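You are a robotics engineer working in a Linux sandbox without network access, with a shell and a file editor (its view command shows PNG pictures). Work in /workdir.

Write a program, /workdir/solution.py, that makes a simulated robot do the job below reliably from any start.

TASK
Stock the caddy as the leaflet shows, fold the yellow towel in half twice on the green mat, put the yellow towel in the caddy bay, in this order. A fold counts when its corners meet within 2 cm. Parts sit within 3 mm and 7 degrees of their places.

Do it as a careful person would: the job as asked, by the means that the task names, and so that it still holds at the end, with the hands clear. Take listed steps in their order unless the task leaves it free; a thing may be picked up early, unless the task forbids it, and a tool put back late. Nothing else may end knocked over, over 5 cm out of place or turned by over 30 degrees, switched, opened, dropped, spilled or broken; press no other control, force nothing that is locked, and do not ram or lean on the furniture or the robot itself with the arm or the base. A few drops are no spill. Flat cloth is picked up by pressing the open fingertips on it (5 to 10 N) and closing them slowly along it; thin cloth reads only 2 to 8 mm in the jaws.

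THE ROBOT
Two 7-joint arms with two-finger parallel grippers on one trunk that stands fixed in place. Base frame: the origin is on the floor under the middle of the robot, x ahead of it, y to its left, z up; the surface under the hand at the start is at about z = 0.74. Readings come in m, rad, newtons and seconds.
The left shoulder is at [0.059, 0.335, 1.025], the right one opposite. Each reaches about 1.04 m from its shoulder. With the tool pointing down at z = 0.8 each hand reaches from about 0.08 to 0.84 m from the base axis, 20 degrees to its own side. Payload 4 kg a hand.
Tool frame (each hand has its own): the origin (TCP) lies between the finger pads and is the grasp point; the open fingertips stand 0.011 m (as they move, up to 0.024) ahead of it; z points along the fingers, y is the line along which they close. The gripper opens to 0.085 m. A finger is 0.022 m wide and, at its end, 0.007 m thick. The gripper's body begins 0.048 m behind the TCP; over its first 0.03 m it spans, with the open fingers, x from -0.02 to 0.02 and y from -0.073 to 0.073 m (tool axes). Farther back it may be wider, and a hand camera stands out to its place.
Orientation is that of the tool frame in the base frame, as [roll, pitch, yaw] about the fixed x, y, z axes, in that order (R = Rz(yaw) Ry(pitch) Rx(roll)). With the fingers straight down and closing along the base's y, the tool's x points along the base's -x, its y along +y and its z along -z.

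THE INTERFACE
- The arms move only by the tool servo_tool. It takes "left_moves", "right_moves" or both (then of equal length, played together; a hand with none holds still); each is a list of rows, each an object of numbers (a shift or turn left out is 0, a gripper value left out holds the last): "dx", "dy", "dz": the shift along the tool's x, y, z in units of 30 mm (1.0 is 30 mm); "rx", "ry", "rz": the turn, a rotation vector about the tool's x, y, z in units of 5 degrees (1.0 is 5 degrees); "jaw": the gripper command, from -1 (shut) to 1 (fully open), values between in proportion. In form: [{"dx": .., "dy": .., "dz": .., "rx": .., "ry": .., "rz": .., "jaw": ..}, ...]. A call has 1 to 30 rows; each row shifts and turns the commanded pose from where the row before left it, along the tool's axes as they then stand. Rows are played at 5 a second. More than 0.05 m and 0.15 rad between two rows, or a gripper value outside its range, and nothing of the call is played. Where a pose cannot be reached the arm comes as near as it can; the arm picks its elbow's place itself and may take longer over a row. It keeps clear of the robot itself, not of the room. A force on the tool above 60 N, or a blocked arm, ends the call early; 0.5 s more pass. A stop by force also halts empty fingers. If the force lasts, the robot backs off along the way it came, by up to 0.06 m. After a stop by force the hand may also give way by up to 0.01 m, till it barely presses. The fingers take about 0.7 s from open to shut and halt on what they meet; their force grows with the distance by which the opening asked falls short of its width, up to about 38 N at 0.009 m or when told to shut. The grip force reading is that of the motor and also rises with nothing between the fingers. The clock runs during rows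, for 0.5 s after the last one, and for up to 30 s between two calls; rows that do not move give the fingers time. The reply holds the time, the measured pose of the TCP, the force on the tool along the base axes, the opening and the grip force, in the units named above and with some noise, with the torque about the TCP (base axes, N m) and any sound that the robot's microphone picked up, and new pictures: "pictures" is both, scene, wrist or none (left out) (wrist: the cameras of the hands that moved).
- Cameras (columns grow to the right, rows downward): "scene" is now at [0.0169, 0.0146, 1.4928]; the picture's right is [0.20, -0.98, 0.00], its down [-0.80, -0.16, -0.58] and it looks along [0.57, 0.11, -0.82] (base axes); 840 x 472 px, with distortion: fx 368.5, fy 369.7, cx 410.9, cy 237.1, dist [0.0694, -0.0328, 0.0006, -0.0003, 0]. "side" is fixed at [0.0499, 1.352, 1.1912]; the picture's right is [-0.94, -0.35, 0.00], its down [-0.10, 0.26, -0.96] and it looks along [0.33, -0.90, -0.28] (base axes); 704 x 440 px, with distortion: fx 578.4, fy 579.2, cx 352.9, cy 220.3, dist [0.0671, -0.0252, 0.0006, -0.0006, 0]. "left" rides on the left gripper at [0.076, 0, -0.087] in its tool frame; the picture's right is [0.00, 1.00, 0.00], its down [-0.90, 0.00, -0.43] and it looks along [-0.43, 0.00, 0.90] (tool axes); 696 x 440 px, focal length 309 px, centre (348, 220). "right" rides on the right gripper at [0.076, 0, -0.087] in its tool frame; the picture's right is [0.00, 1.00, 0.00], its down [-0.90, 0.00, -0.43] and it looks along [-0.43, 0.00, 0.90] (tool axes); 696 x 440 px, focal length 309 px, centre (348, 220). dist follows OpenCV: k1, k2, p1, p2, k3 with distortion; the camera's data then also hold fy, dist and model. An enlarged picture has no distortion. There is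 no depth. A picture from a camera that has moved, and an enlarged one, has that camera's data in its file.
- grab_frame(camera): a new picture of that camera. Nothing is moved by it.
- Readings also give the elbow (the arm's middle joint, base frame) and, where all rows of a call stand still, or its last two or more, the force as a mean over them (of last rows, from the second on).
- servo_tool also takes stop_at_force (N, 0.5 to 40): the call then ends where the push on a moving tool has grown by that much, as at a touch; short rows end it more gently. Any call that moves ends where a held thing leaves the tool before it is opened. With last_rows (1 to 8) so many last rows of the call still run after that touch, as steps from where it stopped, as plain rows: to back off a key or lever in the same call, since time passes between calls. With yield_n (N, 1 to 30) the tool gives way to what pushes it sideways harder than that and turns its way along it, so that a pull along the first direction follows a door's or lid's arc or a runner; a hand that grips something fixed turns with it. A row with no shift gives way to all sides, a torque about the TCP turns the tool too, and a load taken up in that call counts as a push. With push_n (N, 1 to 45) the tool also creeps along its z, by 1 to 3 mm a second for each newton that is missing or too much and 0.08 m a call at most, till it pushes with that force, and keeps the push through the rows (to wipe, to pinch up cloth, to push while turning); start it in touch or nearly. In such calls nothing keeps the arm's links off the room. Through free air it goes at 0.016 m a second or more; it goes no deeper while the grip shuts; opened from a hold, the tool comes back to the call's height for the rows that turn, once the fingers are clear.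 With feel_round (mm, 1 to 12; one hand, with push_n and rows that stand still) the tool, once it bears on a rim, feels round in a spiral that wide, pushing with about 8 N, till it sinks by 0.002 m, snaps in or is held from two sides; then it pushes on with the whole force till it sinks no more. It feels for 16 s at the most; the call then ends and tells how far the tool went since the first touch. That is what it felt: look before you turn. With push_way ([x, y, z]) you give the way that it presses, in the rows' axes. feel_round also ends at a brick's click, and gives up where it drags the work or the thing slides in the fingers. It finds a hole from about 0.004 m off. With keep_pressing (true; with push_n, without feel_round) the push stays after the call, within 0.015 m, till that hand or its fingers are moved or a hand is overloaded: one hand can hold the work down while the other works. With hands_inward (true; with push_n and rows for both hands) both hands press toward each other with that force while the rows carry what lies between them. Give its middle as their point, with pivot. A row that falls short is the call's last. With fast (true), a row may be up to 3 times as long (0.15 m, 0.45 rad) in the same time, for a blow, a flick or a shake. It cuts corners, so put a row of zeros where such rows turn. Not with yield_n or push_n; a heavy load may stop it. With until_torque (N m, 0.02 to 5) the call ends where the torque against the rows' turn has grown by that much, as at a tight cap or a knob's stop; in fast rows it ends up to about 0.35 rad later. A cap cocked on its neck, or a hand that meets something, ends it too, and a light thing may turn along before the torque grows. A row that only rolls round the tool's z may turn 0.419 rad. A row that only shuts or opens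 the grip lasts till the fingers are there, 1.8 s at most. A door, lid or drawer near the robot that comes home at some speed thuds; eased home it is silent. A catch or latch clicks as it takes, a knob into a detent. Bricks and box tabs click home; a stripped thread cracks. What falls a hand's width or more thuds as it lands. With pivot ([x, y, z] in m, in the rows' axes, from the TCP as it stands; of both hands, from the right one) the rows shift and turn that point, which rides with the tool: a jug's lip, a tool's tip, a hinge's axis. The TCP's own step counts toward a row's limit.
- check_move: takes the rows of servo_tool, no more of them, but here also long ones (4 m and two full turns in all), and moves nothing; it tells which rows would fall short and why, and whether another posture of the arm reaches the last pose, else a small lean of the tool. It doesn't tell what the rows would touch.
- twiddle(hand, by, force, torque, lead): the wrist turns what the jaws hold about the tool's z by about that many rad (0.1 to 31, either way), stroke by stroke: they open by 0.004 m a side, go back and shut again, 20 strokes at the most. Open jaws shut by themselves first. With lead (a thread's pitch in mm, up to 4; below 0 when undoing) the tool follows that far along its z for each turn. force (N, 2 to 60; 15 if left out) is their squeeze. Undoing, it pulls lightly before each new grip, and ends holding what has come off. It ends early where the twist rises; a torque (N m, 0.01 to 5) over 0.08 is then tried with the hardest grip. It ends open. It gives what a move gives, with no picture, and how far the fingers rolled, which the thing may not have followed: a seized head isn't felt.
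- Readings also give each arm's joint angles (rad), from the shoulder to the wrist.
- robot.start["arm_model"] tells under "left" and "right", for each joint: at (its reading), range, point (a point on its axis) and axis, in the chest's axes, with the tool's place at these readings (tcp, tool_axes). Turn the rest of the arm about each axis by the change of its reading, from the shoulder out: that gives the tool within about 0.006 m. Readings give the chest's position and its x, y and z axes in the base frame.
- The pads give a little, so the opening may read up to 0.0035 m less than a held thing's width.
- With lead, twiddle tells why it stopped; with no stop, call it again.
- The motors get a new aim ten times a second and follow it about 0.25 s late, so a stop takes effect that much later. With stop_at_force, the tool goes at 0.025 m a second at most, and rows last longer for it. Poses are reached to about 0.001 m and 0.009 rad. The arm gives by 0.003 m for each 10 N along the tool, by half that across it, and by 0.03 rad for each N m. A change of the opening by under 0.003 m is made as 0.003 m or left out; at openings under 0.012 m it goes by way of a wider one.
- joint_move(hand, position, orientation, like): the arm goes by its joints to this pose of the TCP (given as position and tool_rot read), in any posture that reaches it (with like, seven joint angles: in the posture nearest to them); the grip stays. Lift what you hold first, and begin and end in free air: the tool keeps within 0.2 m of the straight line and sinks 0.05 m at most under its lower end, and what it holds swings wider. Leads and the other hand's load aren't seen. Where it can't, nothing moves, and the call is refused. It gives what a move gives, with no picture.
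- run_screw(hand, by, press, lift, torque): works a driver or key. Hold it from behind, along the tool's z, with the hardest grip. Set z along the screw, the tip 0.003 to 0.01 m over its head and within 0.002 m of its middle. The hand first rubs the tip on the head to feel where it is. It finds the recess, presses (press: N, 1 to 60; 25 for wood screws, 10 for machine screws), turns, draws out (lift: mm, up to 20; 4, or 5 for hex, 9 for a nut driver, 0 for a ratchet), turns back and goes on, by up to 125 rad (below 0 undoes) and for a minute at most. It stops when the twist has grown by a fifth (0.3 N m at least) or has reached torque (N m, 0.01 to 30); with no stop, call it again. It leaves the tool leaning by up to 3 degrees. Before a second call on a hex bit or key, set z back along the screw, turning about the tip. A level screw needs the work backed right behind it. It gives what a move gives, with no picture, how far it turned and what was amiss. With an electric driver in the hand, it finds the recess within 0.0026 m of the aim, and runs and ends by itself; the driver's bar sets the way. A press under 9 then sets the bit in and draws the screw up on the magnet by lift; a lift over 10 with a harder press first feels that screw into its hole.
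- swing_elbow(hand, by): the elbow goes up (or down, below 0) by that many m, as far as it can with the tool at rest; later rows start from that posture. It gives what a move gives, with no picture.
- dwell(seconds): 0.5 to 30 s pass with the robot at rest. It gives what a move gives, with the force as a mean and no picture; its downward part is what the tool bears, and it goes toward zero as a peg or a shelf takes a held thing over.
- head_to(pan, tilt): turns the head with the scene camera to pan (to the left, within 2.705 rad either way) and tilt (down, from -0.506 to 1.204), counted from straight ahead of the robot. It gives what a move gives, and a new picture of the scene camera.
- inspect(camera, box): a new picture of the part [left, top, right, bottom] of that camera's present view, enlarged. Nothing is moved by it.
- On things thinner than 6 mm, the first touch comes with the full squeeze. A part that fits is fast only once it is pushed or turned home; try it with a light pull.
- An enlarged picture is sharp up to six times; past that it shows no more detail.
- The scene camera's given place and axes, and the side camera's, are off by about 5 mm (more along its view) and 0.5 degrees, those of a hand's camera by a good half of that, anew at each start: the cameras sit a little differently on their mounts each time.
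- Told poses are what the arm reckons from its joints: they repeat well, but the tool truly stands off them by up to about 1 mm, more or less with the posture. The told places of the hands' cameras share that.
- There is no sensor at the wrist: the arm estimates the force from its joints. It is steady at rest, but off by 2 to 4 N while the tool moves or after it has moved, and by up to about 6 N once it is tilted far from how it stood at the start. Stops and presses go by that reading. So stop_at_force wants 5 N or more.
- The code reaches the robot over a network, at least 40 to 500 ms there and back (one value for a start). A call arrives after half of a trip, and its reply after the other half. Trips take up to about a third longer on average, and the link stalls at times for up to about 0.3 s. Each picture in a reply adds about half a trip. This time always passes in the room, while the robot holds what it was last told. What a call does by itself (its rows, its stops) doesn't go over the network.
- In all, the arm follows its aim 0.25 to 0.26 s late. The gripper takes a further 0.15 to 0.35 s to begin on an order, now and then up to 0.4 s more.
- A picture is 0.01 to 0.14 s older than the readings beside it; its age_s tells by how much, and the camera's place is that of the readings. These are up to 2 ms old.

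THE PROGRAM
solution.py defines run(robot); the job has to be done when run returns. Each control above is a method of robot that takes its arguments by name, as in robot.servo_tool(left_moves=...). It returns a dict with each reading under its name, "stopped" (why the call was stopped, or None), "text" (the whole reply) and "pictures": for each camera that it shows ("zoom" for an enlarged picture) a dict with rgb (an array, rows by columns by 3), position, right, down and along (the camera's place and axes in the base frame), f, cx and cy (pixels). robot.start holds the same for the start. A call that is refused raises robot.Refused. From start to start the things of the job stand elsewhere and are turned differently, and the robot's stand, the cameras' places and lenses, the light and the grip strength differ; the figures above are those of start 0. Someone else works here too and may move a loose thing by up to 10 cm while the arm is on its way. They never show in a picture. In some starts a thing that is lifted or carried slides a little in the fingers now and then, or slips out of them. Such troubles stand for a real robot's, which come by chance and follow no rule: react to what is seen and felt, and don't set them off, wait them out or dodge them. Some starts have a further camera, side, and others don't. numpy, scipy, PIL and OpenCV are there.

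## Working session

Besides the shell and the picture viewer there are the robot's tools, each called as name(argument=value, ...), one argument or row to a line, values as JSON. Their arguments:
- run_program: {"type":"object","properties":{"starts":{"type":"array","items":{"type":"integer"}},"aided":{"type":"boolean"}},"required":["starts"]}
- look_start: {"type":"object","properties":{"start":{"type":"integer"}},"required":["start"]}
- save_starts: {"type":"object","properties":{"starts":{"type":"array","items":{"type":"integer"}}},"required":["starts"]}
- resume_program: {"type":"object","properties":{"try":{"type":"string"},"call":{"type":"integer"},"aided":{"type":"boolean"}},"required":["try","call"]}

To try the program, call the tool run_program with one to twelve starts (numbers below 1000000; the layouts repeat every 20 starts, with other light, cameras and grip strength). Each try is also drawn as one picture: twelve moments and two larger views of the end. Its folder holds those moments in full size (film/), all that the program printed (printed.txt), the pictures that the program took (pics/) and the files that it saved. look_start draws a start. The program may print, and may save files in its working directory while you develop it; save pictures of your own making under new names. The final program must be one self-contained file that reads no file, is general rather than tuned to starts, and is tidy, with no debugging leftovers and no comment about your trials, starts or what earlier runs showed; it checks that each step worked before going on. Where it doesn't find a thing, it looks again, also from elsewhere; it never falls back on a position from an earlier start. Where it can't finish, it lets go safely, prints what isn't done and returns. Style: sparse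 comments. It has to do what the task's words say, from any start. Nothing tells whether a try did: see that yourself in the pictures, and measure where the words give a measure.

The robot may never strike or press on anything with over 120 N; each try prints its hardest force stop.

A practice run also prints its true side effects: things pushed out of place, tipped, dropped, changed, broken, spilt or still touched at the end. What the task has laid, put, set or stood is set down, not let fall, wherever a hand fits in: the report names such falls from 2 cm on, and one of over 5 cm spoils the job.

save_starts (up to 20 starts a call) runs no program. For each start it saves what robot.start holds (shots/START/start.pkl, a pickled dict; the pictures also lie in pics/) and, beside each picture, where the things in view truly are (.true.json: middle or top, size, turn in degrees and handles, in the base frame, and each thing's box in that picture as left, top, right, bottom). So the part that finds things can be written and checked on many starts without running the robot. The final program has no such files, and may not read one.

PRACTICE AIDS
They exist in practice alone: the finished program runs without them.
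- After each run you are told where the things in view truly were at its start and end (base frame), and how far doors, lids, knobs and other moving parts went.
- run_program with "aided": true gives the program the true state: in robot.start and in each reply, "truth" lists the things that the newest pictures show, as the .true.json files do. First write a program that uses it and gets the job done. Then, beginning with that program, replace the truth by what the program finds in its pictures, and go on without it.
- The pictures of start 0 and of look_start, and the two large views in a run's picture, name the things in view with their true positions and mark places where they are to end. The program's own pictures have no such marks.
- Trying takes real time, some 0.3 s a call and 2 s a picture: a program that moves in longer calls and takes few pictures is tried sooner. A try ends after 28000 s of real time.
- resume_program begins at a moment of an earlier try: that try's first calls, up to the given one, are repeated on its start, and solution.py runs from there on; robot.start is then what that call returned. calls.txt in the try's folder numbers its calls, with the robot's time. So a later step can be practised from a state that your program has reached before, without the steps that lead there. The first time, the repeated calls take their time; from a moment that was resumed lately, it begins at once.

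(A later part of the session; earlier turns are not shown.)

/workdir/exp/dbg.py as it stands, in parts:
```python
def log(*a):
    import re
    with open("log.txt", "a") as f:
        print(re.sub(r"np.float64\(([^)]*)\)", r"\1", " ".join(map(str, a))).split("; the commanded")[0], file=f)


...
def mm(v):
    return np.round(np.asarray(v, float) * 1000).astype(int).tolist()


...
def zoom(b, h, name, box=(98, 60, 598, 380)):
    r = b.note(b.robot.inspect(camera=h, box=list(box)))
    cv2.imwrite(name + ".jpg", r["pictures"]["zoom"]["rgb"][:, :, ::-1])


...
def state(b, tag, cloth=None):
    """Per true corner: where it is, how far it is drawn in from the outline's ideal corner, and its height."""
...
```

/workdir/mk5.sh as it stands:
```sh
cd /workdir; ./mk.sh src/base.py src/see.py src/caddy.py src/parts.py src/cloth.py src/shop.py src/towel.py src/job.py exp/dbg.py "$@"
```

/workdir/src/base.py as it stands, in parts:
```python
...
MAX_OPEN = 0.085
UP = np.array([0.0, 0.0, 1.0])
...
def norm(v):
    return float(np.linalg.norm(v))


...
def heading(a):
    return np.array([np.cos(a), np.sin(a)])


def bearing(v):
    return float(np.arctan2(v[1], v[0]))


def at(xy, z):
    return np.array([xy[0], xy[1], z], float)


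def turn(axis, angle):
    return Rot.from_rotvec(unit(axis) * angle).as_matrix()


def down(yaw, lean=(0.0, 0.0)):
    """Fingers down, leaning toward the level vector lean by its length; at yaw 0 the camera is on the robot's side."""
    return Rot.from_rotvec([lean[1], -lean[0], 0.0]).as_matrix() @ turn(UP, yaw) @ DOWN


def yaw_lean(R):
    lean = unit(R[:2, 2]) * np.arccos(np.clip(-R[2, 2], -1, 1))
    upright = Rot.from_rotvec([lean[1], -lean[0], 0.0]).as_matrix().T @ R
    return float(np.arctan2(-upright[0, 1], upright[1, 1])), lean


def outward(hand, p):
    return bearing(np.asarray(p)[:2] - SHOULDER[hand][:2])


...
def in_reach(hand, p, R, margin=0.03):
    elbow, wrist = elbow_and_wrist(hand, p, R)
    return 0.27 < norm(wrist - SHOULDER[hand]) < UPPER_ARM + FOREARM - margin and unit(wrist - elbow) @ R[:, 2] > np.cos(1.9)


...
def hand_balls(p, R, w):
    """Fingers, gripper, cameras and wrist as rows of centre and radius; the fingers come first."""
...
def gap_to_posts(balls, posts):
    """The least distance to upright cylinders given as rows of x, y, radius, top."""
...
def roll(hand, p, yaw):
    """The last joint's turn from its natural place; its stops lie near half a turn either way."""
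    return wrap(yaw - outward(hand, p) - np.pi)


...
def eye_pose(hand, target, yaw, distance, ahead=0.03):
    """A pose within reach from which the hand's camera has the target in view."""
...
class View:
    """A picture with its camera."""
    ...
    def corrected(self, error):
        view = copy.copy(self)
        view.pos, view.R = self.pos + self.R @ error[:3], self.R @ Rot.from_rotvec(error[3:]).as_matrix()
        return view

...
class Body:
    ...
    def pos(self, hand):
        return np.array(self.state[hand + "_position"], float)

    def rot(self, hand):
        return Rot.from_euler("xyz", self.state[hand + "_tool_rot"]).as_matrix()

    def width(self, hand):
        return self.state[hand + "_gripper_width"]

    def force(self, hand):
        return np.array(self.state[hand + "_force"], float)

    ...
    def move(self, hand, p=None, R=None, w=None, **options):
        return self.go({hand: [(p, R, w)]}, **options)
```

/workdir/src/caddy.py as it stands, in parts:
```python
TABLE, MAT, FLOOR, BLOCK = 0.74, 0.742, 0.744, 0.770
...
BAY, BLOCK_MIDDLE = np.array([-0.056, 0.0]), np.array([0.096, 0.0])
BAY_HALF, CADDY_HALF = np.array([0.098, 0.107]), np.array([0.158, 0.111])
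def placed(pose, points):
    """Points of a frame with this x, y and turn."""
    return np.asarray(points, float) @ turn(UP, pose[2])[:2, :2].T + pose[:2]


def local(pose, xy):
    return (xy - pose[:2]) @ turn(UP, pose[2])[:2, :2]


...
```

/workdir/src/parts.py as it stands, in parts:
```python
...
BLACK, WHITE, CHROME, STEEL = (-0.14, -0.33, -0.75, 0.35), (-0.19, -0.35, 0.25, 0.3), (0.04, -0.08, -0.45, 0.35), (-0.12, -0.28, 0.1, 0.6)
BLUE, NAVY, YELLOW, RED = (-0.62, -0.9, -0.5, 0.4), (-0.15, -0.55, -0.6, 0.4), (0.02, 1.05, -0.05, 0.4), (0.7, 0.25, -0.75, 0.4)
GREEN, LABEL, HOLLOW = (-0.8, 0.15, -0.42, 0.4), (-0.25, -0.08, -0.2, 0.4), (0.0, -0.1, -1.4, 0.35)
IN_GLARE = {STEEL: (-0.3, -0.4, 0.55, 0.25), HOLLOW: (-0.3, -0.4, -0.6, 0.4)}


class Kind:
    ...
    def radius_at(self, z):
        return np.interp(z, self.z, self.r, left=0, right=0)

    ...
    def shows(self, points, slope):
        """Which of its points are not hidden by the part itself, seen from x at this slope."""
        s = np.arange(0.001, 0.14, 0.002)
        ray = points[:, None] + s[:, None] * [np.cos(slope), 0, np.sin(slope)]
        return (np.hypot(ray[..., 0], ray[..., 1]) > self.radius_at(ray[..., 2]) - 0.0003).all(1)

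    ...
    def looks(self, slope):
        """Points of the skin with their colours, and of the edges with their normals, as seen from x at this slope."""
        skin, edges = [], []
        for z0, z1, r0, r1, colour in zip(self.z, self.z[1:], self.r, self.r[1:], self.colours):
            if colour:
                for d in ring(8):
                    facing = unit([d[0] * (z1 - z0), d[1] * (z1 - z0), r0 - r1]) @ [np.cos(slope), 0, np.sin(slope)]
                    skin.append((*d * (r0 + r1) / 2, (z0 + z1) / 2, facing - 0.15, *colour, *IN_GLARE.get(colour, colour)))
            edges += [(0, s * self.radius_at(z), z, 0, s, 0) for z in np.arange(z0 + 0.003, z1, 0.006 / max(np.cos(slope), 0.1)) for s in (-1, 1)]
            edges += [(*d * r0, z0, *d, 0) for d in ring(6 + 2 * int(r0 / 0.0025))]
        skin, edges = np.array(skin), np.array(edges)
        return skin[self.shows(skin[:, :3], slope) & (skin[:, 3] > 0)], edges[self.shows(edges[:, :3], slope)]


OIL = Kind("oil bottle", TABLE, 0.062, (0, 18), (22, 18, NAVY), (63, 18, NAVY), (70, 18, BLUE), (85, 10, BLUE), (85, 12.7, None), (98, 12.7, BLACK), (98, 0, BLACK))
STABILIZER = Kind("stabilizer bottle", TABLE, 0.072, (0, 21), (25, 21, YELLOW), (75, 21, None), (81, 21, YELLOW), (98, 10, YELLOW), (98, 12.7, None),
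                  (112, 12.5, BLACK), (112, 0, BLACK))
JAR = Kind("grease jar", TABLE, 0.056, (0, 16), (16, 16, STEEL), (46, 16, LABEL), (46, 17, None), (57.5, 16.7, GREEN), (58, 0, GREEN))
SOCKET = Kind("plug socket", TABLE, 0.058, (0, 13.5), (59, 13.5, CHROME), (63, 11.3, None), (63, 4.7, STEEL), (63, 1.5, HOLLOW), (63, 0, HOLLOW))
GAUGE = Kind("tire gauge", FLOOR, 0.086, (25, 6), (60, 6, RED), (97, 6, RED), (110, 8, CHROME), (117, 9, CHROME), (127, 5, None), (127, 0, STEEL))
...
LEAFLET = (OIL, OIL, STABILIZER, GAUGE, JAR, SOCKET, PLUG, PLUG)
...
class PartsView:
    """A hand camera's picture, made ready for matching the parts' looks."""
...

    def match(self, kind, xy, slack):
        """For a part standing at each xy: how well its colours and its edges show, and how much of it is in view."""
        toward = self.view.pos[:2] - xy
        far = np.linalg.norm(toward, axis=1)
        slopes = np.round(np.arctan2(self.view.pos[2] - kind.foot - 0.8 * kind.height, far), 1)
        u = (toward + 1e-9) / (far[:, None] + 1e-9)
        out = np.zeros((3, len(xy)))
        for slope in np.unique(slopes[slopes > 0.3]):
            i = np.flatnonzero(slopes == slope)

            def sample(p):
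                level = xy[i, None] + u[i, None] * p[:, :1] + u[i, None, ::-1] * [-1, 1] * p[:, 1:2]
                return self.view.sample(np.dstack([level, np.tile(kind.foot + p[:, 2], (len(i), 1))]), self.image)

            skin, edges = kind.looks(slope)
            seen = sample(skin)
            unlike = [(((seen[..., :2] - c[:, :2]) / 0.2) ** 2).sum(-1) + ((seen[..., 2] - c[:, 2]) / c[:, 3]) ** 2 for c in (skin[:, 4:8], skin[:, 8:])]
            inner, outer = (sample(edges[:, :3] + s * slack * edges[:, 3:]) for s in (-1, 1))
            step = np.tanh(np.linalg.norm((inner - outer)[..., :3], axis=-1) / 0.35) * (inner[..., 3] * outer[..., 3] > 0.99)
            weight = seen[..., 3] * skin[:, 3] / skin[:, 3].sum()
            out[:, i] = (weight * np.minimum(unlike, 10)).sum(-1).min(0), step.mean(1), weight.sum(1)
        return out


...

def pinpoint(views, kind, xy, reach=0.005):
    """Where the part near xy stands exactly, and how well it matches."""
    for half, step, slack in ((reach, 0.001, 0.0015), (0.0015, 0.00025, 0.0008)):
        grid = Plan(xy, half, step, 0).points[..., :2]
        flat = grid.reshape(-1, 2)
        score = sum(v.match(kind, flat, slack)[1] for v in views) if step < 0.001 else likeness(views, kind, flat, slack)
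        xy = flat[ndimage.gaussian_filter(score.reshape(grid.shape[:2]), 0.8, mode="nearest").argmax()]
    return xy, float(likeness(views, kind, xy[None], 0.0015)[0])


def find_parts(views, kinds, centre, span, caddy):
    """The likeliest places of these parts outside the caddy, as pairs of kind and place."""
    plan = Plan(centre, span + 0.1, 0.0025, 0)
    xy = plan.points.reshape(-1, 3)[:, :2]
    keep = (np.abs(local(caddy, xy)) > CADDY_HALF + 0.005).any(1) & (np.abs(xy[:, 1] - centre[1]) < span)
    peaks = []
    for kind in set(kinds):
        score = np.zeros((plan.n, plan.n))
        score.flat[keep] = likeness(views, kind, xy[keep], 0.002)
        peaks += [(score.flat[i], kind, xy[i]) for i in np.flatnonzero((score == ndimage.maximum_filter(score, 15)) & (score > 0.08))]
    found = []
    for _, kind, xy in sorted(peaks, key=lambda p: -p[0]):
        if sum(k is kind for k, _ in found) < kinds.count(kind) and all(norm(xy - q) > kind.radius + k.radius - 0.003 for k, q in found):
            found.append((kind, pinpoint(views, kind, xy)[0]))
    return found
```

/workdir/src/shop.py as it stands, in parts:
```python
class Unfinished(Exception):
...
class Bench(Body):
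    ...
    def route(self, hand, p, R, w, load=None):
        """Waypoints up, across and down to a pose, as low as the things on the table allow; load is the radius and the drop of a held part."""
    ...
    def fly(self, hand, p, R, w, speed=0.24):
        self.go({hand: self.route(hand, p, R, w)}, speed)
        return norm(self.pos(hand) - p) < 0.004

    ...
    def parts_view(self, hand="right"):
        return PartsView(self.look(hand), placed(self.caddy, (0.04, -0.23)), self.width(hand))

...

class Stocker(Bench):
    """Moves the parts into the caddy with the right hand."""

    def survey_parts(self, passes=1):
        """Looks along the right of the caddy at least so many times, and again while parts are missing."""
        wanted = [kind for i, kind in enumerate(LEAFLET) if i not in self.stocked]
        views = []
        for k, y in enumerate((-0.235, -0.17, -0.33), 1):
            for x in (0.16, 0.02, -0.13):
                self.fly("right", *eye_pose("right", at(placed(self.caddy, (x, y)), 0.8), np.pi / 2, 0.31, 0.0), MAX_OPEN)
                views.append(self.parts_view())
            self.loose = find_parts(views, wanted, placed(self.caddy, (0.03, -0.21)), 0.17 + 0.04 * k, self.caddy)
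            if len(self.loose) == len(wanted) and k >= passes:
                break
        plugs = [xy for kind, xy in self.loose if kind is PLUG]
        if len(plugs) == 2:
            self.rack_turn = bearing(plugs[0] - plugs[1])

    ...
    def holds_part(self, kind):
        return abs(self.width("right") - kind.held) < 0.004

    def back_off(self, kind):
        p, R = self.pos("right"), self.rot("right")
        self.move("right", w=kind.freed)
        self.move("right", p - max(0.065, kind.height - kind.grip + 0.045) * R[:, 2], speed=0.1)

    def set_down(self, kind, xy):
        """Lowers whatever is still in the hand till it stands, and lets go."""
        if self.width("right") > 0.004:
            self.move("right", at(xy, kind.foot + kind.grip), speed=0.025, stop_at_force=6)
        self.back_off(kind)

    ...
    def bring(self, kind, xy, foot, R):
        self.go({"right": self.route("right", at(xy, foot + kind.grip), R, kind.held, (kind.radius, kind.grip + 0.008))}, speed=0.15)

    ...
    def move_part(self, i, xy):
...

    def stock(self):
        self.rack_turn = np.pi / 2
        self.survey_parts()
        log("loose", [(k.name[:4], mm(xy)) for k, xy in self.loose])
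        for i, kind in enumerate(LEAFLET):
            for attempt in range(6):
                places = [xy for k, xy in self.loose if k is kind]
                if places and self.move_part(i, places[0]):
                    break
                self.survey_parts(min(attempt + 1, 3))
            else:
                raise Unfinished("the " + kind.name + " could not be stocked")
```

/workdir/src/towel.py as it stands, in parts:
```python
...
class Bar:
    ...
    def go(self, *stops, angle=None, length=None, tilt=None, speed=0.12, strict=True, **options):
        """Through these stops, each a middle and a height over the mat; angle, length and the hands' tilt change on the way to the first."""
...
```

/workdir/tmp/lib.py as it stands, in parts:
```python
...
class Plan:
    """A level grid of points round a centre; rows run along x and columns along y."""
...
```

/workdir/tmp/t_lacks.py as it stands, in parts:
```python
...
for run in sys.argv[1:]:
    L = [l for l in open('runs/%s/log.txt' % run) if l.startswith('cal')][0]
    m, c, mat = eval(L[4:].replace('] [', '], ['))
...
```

View /workdir/tmp/m.png

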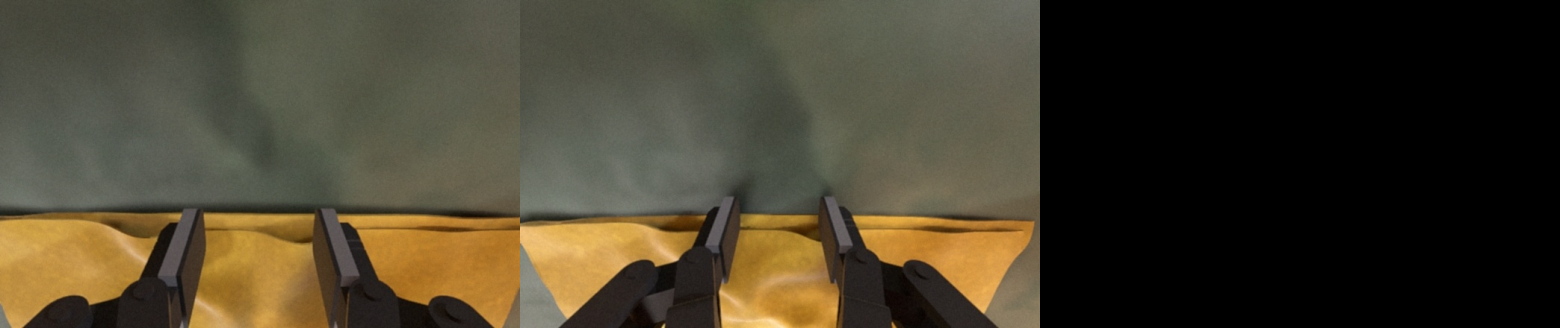

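```bash
cd /workdir; python3 - <<'EOF'
s = open('src/parts.py').read()
s = s.replace('''        return skin[self.shows(skin[:, :3], slope) & (skin[:, 3] > 0)], edges[self.shows(edges[:, :3], slope)]
''', '''        return skin[self.shows(skin[:, :3], slope) & (skin[:, 3] > 0)], edges[self.shows(edges[:, :3], slope)]

    def flank(self):
        """The same for a view of its side."""
        skin, edges = self.looks(0.0)
        ends = [(0, k * r, z, 0, 0, s) for r, z, s in ((self.r[0], 0, -1), (self.r[self.z > self.height - 0.001].max(), self.height, 1)) for k in np.linspace(-0.7, 0.7, 5)]
        return skin, np.r_[edges[np.abs(edges[:, 4]) > 0.99], ends]
''')
old = s[s.index('    def match(self, kind, xy, slack):'):s.index('def pinpoint(')]
new = '''    def compare(self, origins, frames, skin, edges, slack):
        """With the part's points set in each of these frames: how ill its colours fit, how well its edges show, and how much of it is in view."""
        def sample(points):
            return self.view.sample(origins[:, None] + points @ frames, self.image)

        seen = sample(skin[:, :3])
        unlike = [(((seen[..., :2] - c[:, :2]) / 0.2) ** 2).sum(-1) + ((seen[..., 2] - c[:, 2]) / c[:, 3]) ** 2 for c in (skin[:, 4:8], skin[:, 8:])]
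        inner, outer = (sample(edges[:, :3] + s * slack * edges[:, 3:]) for s in (-1, 1))
        step = np.tanh(np.linalg.norm((inner - outer)[..., :3], axis=-1) / 0.35) * (inner[..., 3] * outer[..., 3] > 0.99)
        weight = seen[..., 3] * skin[:, 3] / skin[:, 3].sum()
        return np.array([(weight * np.minimum(unlike, 10)).sum(-1).min(0), step.mean(1), weight.sum(1)])

    def facing(self, feet, axes):
        """Frames whose z runs along these axes and whose x faces the camera."""
        side = np.cross(axes, self.view.pos - feet) + 1e-9
        side /= np.linalg.norm(side, axis=1, keepdims=True)
        return np.stack([np.cross(side, axes), side, np.broadcast_to(axes, side.shape)], 1)

    def match(self, kind, xy, slack, bearing=None):
        """Compares a part that stands at each xy, or lies there with its top toward this bearing."""
        if bearing is not None:
            axis = at(heading(bearing), 0)
            feet = np.c_[xy, np.full(len(xy), TABLE + kind.radius)] - kind.height / 2 * axis
            return self.compare(feet, self.facing(feet, axis), *kind.flank(), slack)
        feet, out = np.c_[xy, np.full(len(xy), kind.foot)], np.zeros((3, len(xy)))
        slopes = np.round(np.arctan2(self.view.pos[2] - kind.foot - 0.8 * kind.height, np.linalg.norm(self.view.pos[:2] - xy, axis=1)), 1)
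        for slope in np.unique(slopes[slopes > 0.3]):
            i = np.flatnonzero(slopes == slope)
            out[:, i] = self.compare(feet[i], self.facing(feet[i], UP), *kind.looks(slope), slack)
        return out


def likeness(views, kind, xy, slack, bearing=None):
    unlike, edges, seen = sum(v.match(kind, xy, slack, bearing) for v in views)
    return np.exp(-(unlike + 2) / (seen + 0.2) / 2) * edges / (seen + 0.2)


'''
s = s.replace(old, new)
s += '''

def find_fallen(views, kind, xy, span, bearings=np.arange(0, 6.28, 0.26)):
    """The likeliest middle of a part that lies on its side near xy, the bearing of its top, and how well it matches."""
    for half, step, slack in ((span, 0.006, 0.004), (0.006, 0.0015, 0.002)):
        grid = Plan(xy, half, step, 0).points.reshape(-1, 3)[:, :2]
        scores = np.array([likeness(views, kind, grid, slack, b) for b in bearings])
        k, i = np.unravel_index(scores.argmax(), scores.shape)
        xy, best, bearings = grid[i], bearings[k], bearings[k] + np.linspace(-0.16, 0.16, 9)
    return xy, best, float(scores.max())
'''
s = s.replace('def match(self, kind, xy, slack, bearing=None):', 'def match(self, kind, xy, slack, toward=None):').replace('''        if bearing is not None:
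            axis = at(heading(bearing), 0)''', '''        if toward is not None:
            axis = at(heading(toward), 0)''').replace('def likeness(views, kind, xy, slack, bearing=None):', 'def likeness(views, kind, xy, slack, toward=None):').replace('v.match(kind, xy, slack, bearing)', 'v.match(kind, xy, slack, toward)')
open('src/parts.py', 'w').write(s)
EOF
cat > tmp/fallen.py <<'EOF'
import json, glob, time, sys, ast, re
src = "".join(open("/workdir/src/%s.py" % n).read() for n in ("base", "see", "caddy", "parts"))
exec(src)
def load(f, mount):
    d = json.load(open(f[:-4] + ".json")); d["rgb"] = cv2.imread(f)[:, :, ::-1]
    return View(d).corrected(np.array(mount))
for run, nums in (("095_start39", (60, 62, 64)), ("095_start39", (67, 69, 71)), ("095_start34", (140, 143, 145)), ("095_start34", (147, 150, 152))):
    l = open("runs/%s/log.txt" % run).readline()[4:]
    m, c, mat = ast.literal_eval("(" + l.replace("] [", "], [") + ")")
    c = np.array(c)
    views = [PartsView(load("runs/%s/pics/%03d_right.png" % (run, n), m[1]), placed(c, (0.04, -0.23))) for n in nums]
    print(run, [v.view.pos.round(2).tolist() for v in views])
    print("  standing", [(k.name[:4], (1000 * xy).round().tolist()) for k, xy in find_parts(views, list(LEAFLET), placed(c, (0.03, -0.21)), 0.25, c)])
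    for kind in (OIL, STABILIZER, JAR, SOCKET):
        t = time.time()
        xy, b, s = find_fallen(views, kind, placed(c, (0.03, -0.17)), 0.27)
        print("  ", kind.name, (1000 * xy).round(), round(np.degrees(b)), round(s, 3), "%.1fs" % (time.time() - t))
EOF
python3 tmp/fallen.py; head -c 600 runs/095_start39/pics/060_right.json
```

```text
095_start39 [[0.63, -0.36, 1.2], [0.49, -0.36, 1.2], [0.34, -0.36, 1.2]]
  standing [('grea', [657.0, -276.0]), ('spar', [361.0, -329.0]), ('oil ', [562.0, -293.0]), ('spar', [361.0, -281.0]), ('tire', [361.0, -377.0]), ('stab', [429.0, -419.0]), ('plug', [294.0, -368.0])]
   oil bottle [ 643. -366.] 10 0.135 3.8s
   stabilizer bottle [ 447. -454.] 285 0.056 3.5s
   grease jar [ 693. -265.] 199 0.127 2.4s
   plug socket [ 576. -243.] 60 0.316 2.6s
095_start39 [[0.62, -0.51, 1.2], [0.49, -0.52, 1.2], [0.34, -0.52, 1.2]]
  standing [('oil ', [563.0, -292.0]), ('spar', [361.0, -282.0]), ('spar', [362.0, -330.0]), ('tire', [361.0, -378.0]), ('grea', [658.0, -276.0]), ('stab', [429.0, -419.0]), ('plug', [294.0, -369.0])]
   oil bottle [ 634. -370.] 194 0.104 4.1s
   stabilizer bottle [ 399. -403.] 5 0.014 3.7s
   grease jar [ 685. -247.] 206 0.105 2.3s
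   plug socket [ 370. -243.] 262 0.293 2.5s
095_start34 [[0.39, -0.41, 1.2], [0.64, -0.55, 1.2], [0.54, -0.57, 1.2]]
  standing [('grea', [541.0, -495.0]), ('spar', [411.0, -382.0]), ('spar', [411.0, -333.0]), ('plug', [395.0, -506.0]), ('tire', [411.0, -429.0])]
   oil bottle [662. -55.] 92 0.09 4.2s
   stabilizer bottle [ 769. -494.] 300 0.059 3.7s
   grease jar [ 547. -472.] 244 0.118 2.3s
   plug socket [ 413. -299.] 251 0.338 2.5s
095_start34 [[0.4, -0.57, 1.2], [0.65, -0.47, 1.2], [0.55, -0.47, 1.2]]
  standing [('grea', [541.0, -494.0]), ('spar', [411.0, -382.0]), ('spar', [411.0, -334.0]), ('plug', [395.0, -506.0]), ('tire', [411.0, -430.0])]
   oil bottle [661. -65.] 94 0.085 4.1s
   stabilizer bottle [ 769. -496.] 305 0.048 3.6s
   grease jar [ 551. -470.] 253 0.1 2.4s
   plug socket [ 419. -293.] 253 0.289 2.6s
{"position": [0.636, -0.3556, 1.1973], "right": [-1.0, 0.0077, 0.0018], "down": [0.0077, 0.9031, 0.4296], "along": [0.0017, 0.4296, -0.9031], "f": 309.0, "cx": 348.0, "cy": 220.0, "age_s": 0.082}
```

```bash
cd /workdir; python3 - <<'EOF'
import cv2, numpy as np
ims=[cv2.imread(f) for f in ("runs/095_start39/pics/060_right.png","runs/095_start39/pics/067_right.png","runs/095_start34/pics/143_right.png","runs/095_start34/pics/150_right.png")]
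cv2.imwrite("tmp/m.png", np.vstack([np.hstack(ims[:2]), np.hstack(ims[2:])]))
EOF
```

```text
(no output)
```

View /workdir/tmp/m.png

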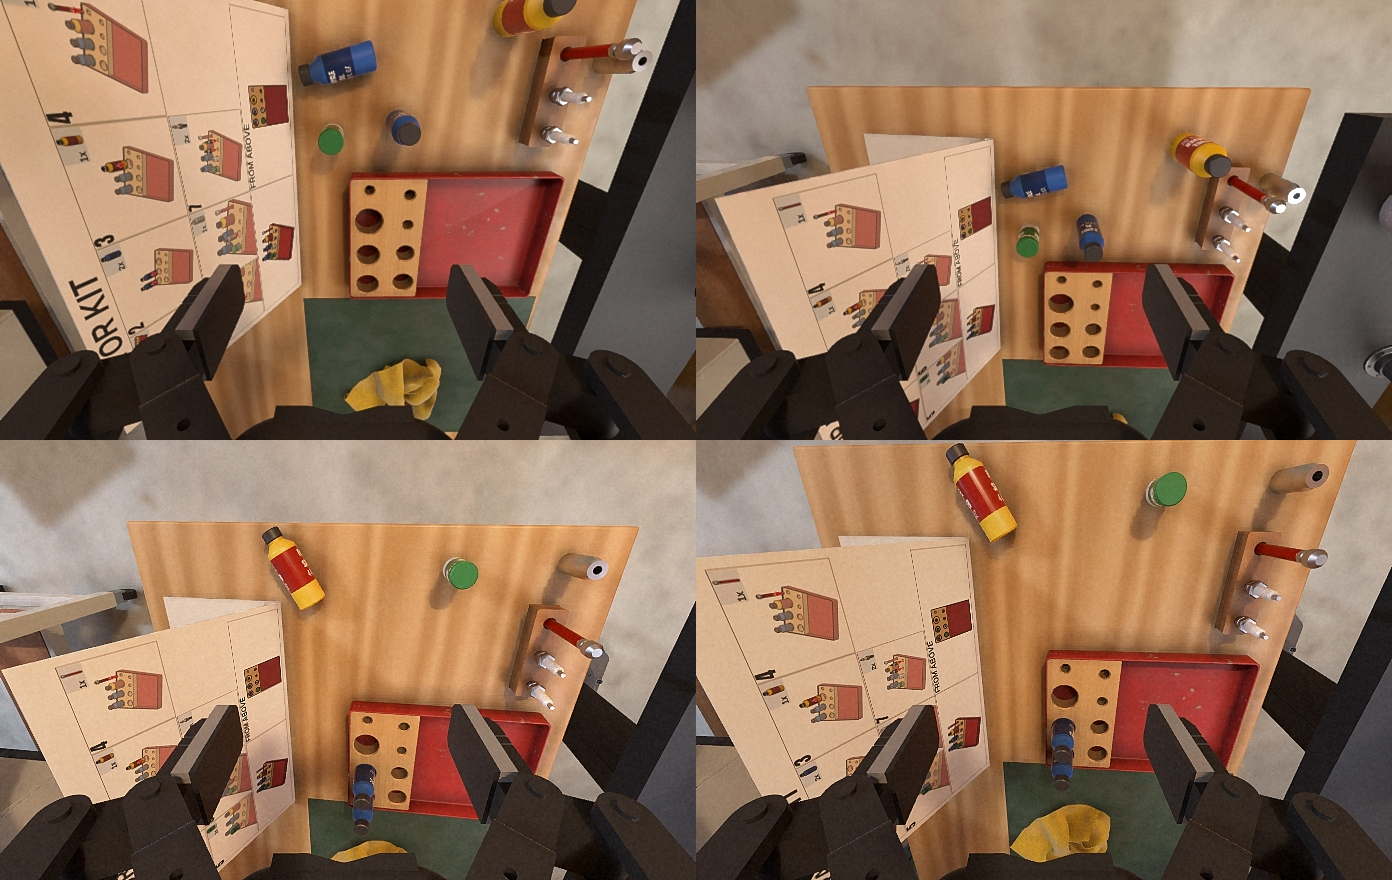

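```bash
cd /workdir; cat > tmp/fallen2.py <<'EOF'
exec(open("tmp/fallen.py").read().split("for run, nums")[0])
np.set_printoptions(precision=2, suppress=True, linewidth=200)
for run, nums, kind, xy, b in (("095_start39", (60, 62, 67), OIL, (0.645, -0.366), 10), ("095_start34", (143, 150, 152), STABILIZER, (0.769, -0.495), 303)):
    l = open("runs/%s/log.txt" % run).readline()[4:]
    m, c, mat = ast.literal_eval("(" + l.replace("] [", "], [") + ")")
    for n in nums:
        v = PartsView(load("runs/%s/pics/%03d_right.png" % (run, n), m[1]), placed(np.array(c), (0.04, -0.23)))
        axis = at(heading(np.radians(b)), 0)
        feet = at(xy, TABLE + kind.radius)[None] - kind.height / 2 * axis
        zs = np.array([10, 40, 50, 67, 77, 92] if kind is OIL else [12, 40, 60, 78, 90, 105]) / 1000
        pts = np.array([[(kind.radius_at(z) * np.cos(a), kind.radius_at(z) * np.sin(a), z) for a in (-0.78, 0, 0.78)] for z in zs])
        got = v.view.sample(feet + pts @ v.facing(feet, axis)[0], v.image)
        print(run, n, np.median(got[..., :3], 1).round(2).tolist().__repr__().replace("0000", "")[:0], " ".join(str(x) for x in np.median(got[..., :3], 1)))
EOF
python3 tmp/fallen2.py
```

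```text
095_start39 60  [-0.61 -0.89 -0.28] [-0.42 -0.86 -0.82] [-0.41 -0.83 -0.86] [-0.59 -0.87 -0.8 ] [-0.57 -0.78 -0.61] [-0.1  -0.23 -0.92]
095_start39 62  [-0.7  -0.91 -0.29] [-0.44 -0.82 -0.72] [-0.48 -0.89 -0.86] [-0.6  -0.89 -0.83] [-0.63 -0.84 -0.49] [-0.11 -0.28 -0.82]
095_start39 67  [-0.67 -0.89 -0.41] [-0.38 -0.88 -0.89] [-0.32 -0.85 -0.95] [-0.51 -0.84 -0.97] [-0.6  -0.79 -0.62] [-0.09 -0.27 -1.02]
095_start34 143  [-0.06  0.86  0.01] [ 0.94  0.   -0.61] [ 0.89 -0.08 -0.65] [-0.01  0.37  0.02] [-0.05  0.7  -0.  ] [-0.09 -0.22 -0.84]
095_start34 150  [-0.07  0.68  0.06] [ 0.75 -0.04 -0.58] [ 0.85  0.07 -0.58] [-0.03  0.34  0.05] [-0.05  0.65  0.01] [-0.1  -0.27 -0.84]
095_start34 152  [-0.08  0.55  0.08] [ 0.62 -0.2  -0.42] [ 0.25 -0.23 -0.09] [-0.11  0.21  0.18] [-0.04  0.68 -0.1 ] [-0.15 -0.28 -0.62]
```

```bash
cd /workdir; python3 - <<'EOF'
s = open('src/parts.py').read()
s = s.replace('''IN_GLARE = {STEEL: (-0.3, -0.4, 0.55, 0.25), HOLLOW: (-0.3, -0.4, -0.6, 0.4)}
''', '''IN_GLARE = {STEEL: (-0.3, -0.4, 0.55, 0.25), HOLLOW: (-0.3, -0.4, -0.6, 0.4)}
ON_SIDE = {NAVY: (-0.52, -0.87, -0.6, 0.45), YELLOW: (-0.05, 0.62, 0.02, 0.4)}
''')
s = s.replace("*colour, *IN_GLARE.get(colour, colour)))", "*colour, *(IN_GLARE if slope else ON_SIDE).get(colour, colour)))")
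old = s[s.index('def find_parts('):s.index('    found = []\n    for _, kind, xy in sorted(peaks')]
new = '''def find_parts(views, kinds, centre, span, caddy):
    """The likeliest places of these parts beside the caddy or in its bay, as pairs of kind and place."""
    plan = Plan(centre, span + 0.1, 0.0025, 0)
    xy = plan.points.reshape(-1, 3)[:, :2]
    beside = (np.abs(local(caddy, xy)) > CADDY_HALF + 0.005).any(1) & (np.abs(xy[:, 1] - centre[1]) < span)
    in_bay = (np.abs(local(caddy, xy) - BAY) < BAY_HALF - 0.02).all(1)
    peaks = []
    for kind in set(kinds):
        score, keep = np.zeros((plan.n, plan.n)), beside | in_bay & (kind.foot == TABLE)
        score.flat[keep] = likeness(views, kind, xy[keep], 0.002)
        peaks += [(score.flat[i], kind, xy[i]) for i in np.flatnonzero((score == ndimage.maximum_filter(score, 15)) & (score > 0.08))]
'''
s = s.replace(old, new)
old = s[s.index('def find_fallen('):]
new = '''def find_fallen(views, kind, xy, span, posts):
    """The likeliest middle of a part that lies on its side near xy and clear of the posts, the bearing of its top, and how well it matches."""
    bearings = np.arange(24) * np.pi / 12
    for half, step, slack in ((span, 0.006, 0.004), (0.006, 0.0015, 0.002)):
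        grid = Plan(xy, half, step, 0).points.reshape(-1, 3)[:, :2]
        free = (np.linalg.norm(grid[:, None] - posts[:, :2], axis=-1) > posts[:, 2] + kind.radius - 0.004).all(1)
        scores = free * np.array([likeness(views, kind, grid, slack, b) for b in bearings])
        k, i = np.unravel_index(scores.argmax(), scores.shape)
        xy, toward, bearings = grid[i], bearings[k], bearings[k] + np.linspace(-0.16, 0.16, 9)
    return xy, toward, float(scores.max())
'''
s = s.replace(old, new)
open('src/parts.py', 'w').write(s)

s = open('src/shop.py').read()
s = s.replace('''        views = []
        for k, y in enumerate((-0.235, -0.17, -0.33), 1):''', '''        views = self.views = []
        for k, y in enumerate((-0.235, -0.17, -0.33), 1):''')
s = s.replace('''    def back_off(self, kind):''', '''    def holds_anything(self):
        """Fingers that have lost their hold take a moment to shut."""
        self.go({"right": [(None,)] * 4})
        log("   settled", self.width("right"))
        return self.width("right") > 0.004

    def back_off(self, kind):''')
s = s.replace('''        if self.width("right") > 0.004:
            self.move("right", at(xy, kind.foot + kind.grip), speed=0.025, stop_at_force=6)
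        self.back_off(kind)''', '''        if self.holds_anything():
            self.move("right", at(xy, kind.foot + kind.grip), speed=0.025, stop_at_force=6)
        self.back_off(kind)''')
s = s.replace('''        if self.width("right") > 0.004:
            self.bring(kind, xy, kind.foot + 0.055, R)''', '''        log("   put back", self.width("right"), mm(self.pos("right") - at(xy, kind.foot + kind.grip)))
        if self.holds_anything():
            self.bring(kind, xy, kind.foot + 0.055, R)''')
old = s[s.index('    def stock(self):'):]
new = '''    def plan_turn(self, kind, xy, toward, leans, frames):
        """Poses to grip a lying part, leaning toward its foot, and to put it into the bay with its own axes as one of these frames."""
        posts, middle, options = self.posts(), at(xy, TABLE + kind.radius), []

        def fits(p, R):
            balls = hand_balls(p, R, kind.freed + 0.012)
            return (abs(roll("right", p, yaw_lean(R)[0])) < 2.6 and in_reach("right", p, R, 0.02) and in_reach("right", p + 0.06 * UP, R, 0.01)
                    and gap_to_posts(balls, posts) > 0.002 and (balls[8:, 2] - balls[8:, 3]).min() > FLOOR + 0.006)

        for lean, yaw in itertools.product(leans, (toward, toward + np.pi)):
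            p, R = at(xy + (kind.grip - kind.height / 2) * heading(toward), FLOOR + 0.025), down(yaw, -lean * heading(toward))
            for frame in frames if fits(p, R) else ():
                swing = frame @ lying(toward).T
                q = at(placed(self.caddy, BAY), FLOOR + max(kind.radius, frame[2, 2] * kind.height / 2)) + swing @ (p - middle)
                if fits(q, swing @ R):
                    options.append((abs(lean - leans[0]) + 0.05 * abs(roll("right", q, yaw_lean(swing @ R)[0])), (p, R), (q, swing @ R)))
        return min(options, key=lambda o: o[0])[1:] if options else None

    def turn_fallen(self, kind, take, put):
        (p, R), (q, S), w = take, put, kind.freed + 0.012
        if not self.fly("right", p + 0.06 * UP, R, w):
            return
        self.move("right", p, speed=0.06)
        self.move("right", w=0.0)
        log("   fallen shut", self.width("right"), self.force("right"), mm(self.pos("right") - p))
        if self.holds_part(kind):
            self.go({"right": [(p + 0.06 * UP,)] + self.route("right", q + 0.03 * UP, S, w, (kind.grip, kind.grip + 0.008))}, speed=0.12)
            if self.holds_anything():
                self.move("right", q - 0.008 * UP, speed=0.025, stop_at_force=6)
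                log("   fallen down", self.width("right"), self.force("right"), mm(self.pos("right") - q))
        self.move("right", w=w)
        self.move("right", self.pos("right") - 0.07 * self.rot("right")[:, 2], speed=0.08)

    def stand_up(self, kind):
        """Stands a fallen part in the bay; one that lies awkwardly is first laid there a better way round."""
        bay, turns = placed(self.caddy, BAY), np.arange(24) * np.pi / 12
        upright = [turn(UP, a) for a in turns]
        xy, toward, match = find_fallen(self.views, kind, placed(self.caddy, (0.03, -0.15)), 0.27, self.posts())
        log("fallen", kind.name, mm(xy), round(np.degrees(toward)), "%.2f" % match, fallen_truth(self))
        for _ in range(3):
            if match < 0.08:
                return
            self.fly("right", *eye_pose("right", at(xy, TABLE), outward("right", xy) + np.pi, 0.22, 0.02), MAX_OPEN)
            xy, toward, match = find_fallen([self.parts_view()], kind, xy, 0.06, self.posts())
            log("   close", mm(xy), round(np.degrees(toward)), "%.2f" % match, fallen_truth(self))
            zoom(self, "right", "fa_%s_%d" % (kind.name[:4], self.state["clock"]), (0, 0, 696, 440))
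            last = self.plan_turn(kind, xy, toward, (0.8, 0.65, 0.95), upright)
            handy = [] if last else [lying(a) for a in turns if all(self.plan_turn(kind, bay, a + k, (0.8,), upright) for k in (-0.15, 0.15))]
            plan = last or self.plan_turn(kind, xy, toward, (0, 0.15, -0.15, 0.3, -0.3, 0.45, -0.45), handy)
            log("   plan", bool(last), len(handy), plan and [(mm(p), round(yaw_lean(R)[0], 2), yaw_lean(R)[1].round(2)) for p, R in plan])
            if match < 0.08 or not plan:
                return
            self.turn_fallen(kind, *plan)
            if last:
                break
            xy = bay
        self.fly("right", *eye_pose("right", at(bay, 0.8), outward("right", bay) + np.pi, 0.2, 0.07), MAX_OPEN)
        xy, match = pinpoint([self.parts_view()], kind, bay, 0.03)
        log("   stood", mm(xy - bay), "%.2f" % match, fallen_truth(self))
        self.loose += [(kind, xy)] * (match > 0.07)

    def stock(self):
        self.rack_turn = np.pi / 2
        self.survey_parts()
        log("loose", [(k.name[:4], mm(xy)) for k, xy in self.loose])
        for i, kind in enumerate(LEAFLET):
            for attempt in range(6):
                if kind.foot == TABLE and attempt and all(k is not kind for k, _ in self.loose):
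                    self.stand_up(kind)
                places = [xy for k, xy in self.loose if k is kind]
                if places and self.move_part(i, places[0]):
                    break
                self.survey_parts(min(attempt + 1, 3))
            else:
                raise Unfinished("the " + kind.name + " could not be stocked")
'''
s = s.replace(old, new)
s = s.replace('''class Stocker(Bench):''', '''def lying(toward):
    """The axes of a part that lies with its top toward this bearing."""
    return turn(UP, toward) @ turn((0, 1, 0), np.pi / 2)


class Stocker(Bench):''')
open('src/shop.py', 'w').write(s)
open('exp/dbg.py', 'a').write('''

def fallen_truth(b):
    return [(t["name"][:8], mm(t["centre"]), t["tilt"], t["yaw"]) for t in b.state.get("truth", []) if "foot_top_z" in t and t.get("tilt", 0) > 10]
''')
EOF
cat > tmp/fallen.py <<'EOF'
import json, glob, time, sys, ast, re
src = "".join(open("/workdir/src/%s.py" % n).read() for n in ("base", "see", "caddy", "parts", "shop"))
exec(src)
def load(f, mount):
    d = json.load(open(f[:-4] + ".json")); d["rgb"] = cv2.imread(f)[:, :, ::-1]
    return View(d).corrected(np.array(mount))
for run, nums in (("095_start39", (60, 62, 64, 67, 69, 71)), ("095_start34", (140, 143, 145, 147, 150, 152))):
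    l = open("runs/%s/log.txt" % run).readline()[4:]
    m, c, mat = ast.literal_eval("(" + l.replace("] [", "], [") + ")")
    c = np.array(c)
    views = [PartsView(load("runs/%s/pics/%03d_right.png" % (run, n), m[1]), placed(c, (0.04, -0.23))) for n in nums]
    b = Stocker.__new__(Stocker); b.caddy = c; b.stocked = [0, 1] if "34" in run else []
    b.loose = find_parts(views, list(LEAFLET), placed(c, (0.03, -0.21)), 0.25, c)
    print("  standing", [(k.name[:4], (1000 * xy).round().tolist()) for k, xy in b.loose])
    for kind in (OIL, STABILIZER, JAR, SOCKET):
        t = time.time()
        xy, to, s = find_fallen(views, kind, placed(c, (0.03, -0.15)), 0.27, b.posts())
        print("  ", kind.name, (1000 * xy).round(), round(np.degrees(to)), round(s, 3), "%.1fs" % (time.time() - t))
        if kind in (OIL, STABILIZER) and s > 0.08:
            t = time.time()
            bay, turns = placed(c, BAY), np.arange(24) * np.pi / 12
            upright = [turn(UP, a) for a in turns]
            last = b.plan_turn(kind, xy, to, (0.8, 0.65, 0.95), upright)
            good = [a for a in turns if all(b.plan_turn(kind, bay, a + k, (0.8,), upright) for k in (-0.15, 0.15))]
            plan = last or b.plan_turn(kind, xy, to, (0, 0.15, -0.15, 0.3, -0.3, 0.45, -0.45), [lying(a) for a in good])
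            print("     plan", bool(last), np.degrees(good).round(), plan and [(p.round(3), round(yaw_lean(R)[0], 2), yaw_lean(R)[1].round(2)) for p, R in plan], "%.1fs" % (time.time() - t))
for c in ((0.425, -0.21), (0.425, -0.01), (0.625, -0.21), (0.625, -0.01), (0.525, -0.11)):
    b.caddy, b.loose = np.r_[c, 0], []
    for kind, b.stocked in ((STABILIZER, [0, 1]), (SOCKET, [0, 1, 2, 3, 4])):
        bay = placed(b.caddy, BAY)
        print(c, kind.name, np.degrees([a for a in turns if all(b.plan_turn(kind, bay, a + k, (0.8,), upright) for k in (-0.15, 0.15))]).round())
EOF
python3 tmp/fallen.py
```

```text
  standing [('oil ', [563.0, -293.0]), ('spar', [361.0, -282.0]), ('grea', [657.0, -276.0]), ('spar', [361.0, -330.0]), ('tire', [361.0, -377.0]), ('stab', [429.0, -420.0]), ('plug', [294.0, -368.0])]
   oil bottle [ 646. -367.] 15 0.385 10.1s
     plan False [  0.  15.  75.  90. 105. 120. 135. 150. 165. 270. 285. 300. 315. 330.
 345.] [(array([ 0.659, -0.363,  0.769]), -2.88, array([0., 0.])), (array([ 0.432, -0.105,  0.773]), -2.88, array([-0., -0.]))] 0.3s
   stabilizer bottle [535. -44.] 92 0.017 9.7s
   grease jar [ 696. -275.] 158 0.107 6.1s
   plug socket [ 373. -299.] 245 0.272 7.0s
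  standing [('grea', [541.0, -495.0]), ('spar', [411.0, -382.0]), ('spar', [411.0, -334.0]), ('plug', [395.0, -506.0]), ('tire', [411.0, -429.0])]
   oil bottle [ 673. -110.] 126 0.026 10.8s
   stabilizer bottle [ 770. -495.] 300 0.222 8.7s
     plan False [ 75.  90. 105. 120. 135. 150. 255. 270. 285. 300. 315. 330.] None 0.2s
   grease jar [ 553. -467.] 245 0.095 5.5s
   plug socket [ 418. -294.] 260 0.36 6.3s
(0.425, -0.21) stabilizer bottle [ 75.  90. 105. 120. 135. 270. 285. 300. 315. 330.]
(0.425, -0.21) plug socket [ 75.  90. 105. 120. 135. 270. 285. 300. 315. 330.]
(0.425, -0.01) stabilizer bottle [  0.  90. 105. 120. 135. 150. 165. 180. 270. 285. 300. 315. 330. 345.]
(0.425, -0.01) plug socket [ 90. 105. 120. 135. 150. 165. 180. 270. 285. 300. 315. 330.]
(0.625, -0.21) stabilizer bottle [ 75.  90. 105. 120. 135. 150. 165. 180. 195. 210. 225. 240. 255. 270.
 285. 300.]
(0.625, -0.21) plug socket [ 90. 105. 120. 135. 150. 165. 180. 195. 210. 225. 240. 255. 270. 285.
 300.]
(0.625, -0.01) stabilizer bottle [120. 135. 150. 165. 180. 195. 210. 225. 240. 255. 270. 285. 300.]
(0.625, -0.01) plug socket [120. 135. 150. 165. 180. 195. 210. 225. 240. 255. 270. 285. 300.]
(0.525, -0.11) stabilizer bottle [ 75.  90. 105. 120. 135. 150. 165. 255. 270. 285. 300. 315. 330. 345.]
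(0.525, -0.11) plug socket [ 75.  90. 105. 120. 135. 150. 165. 255. 270. 285. 300. 315. 330.]
```

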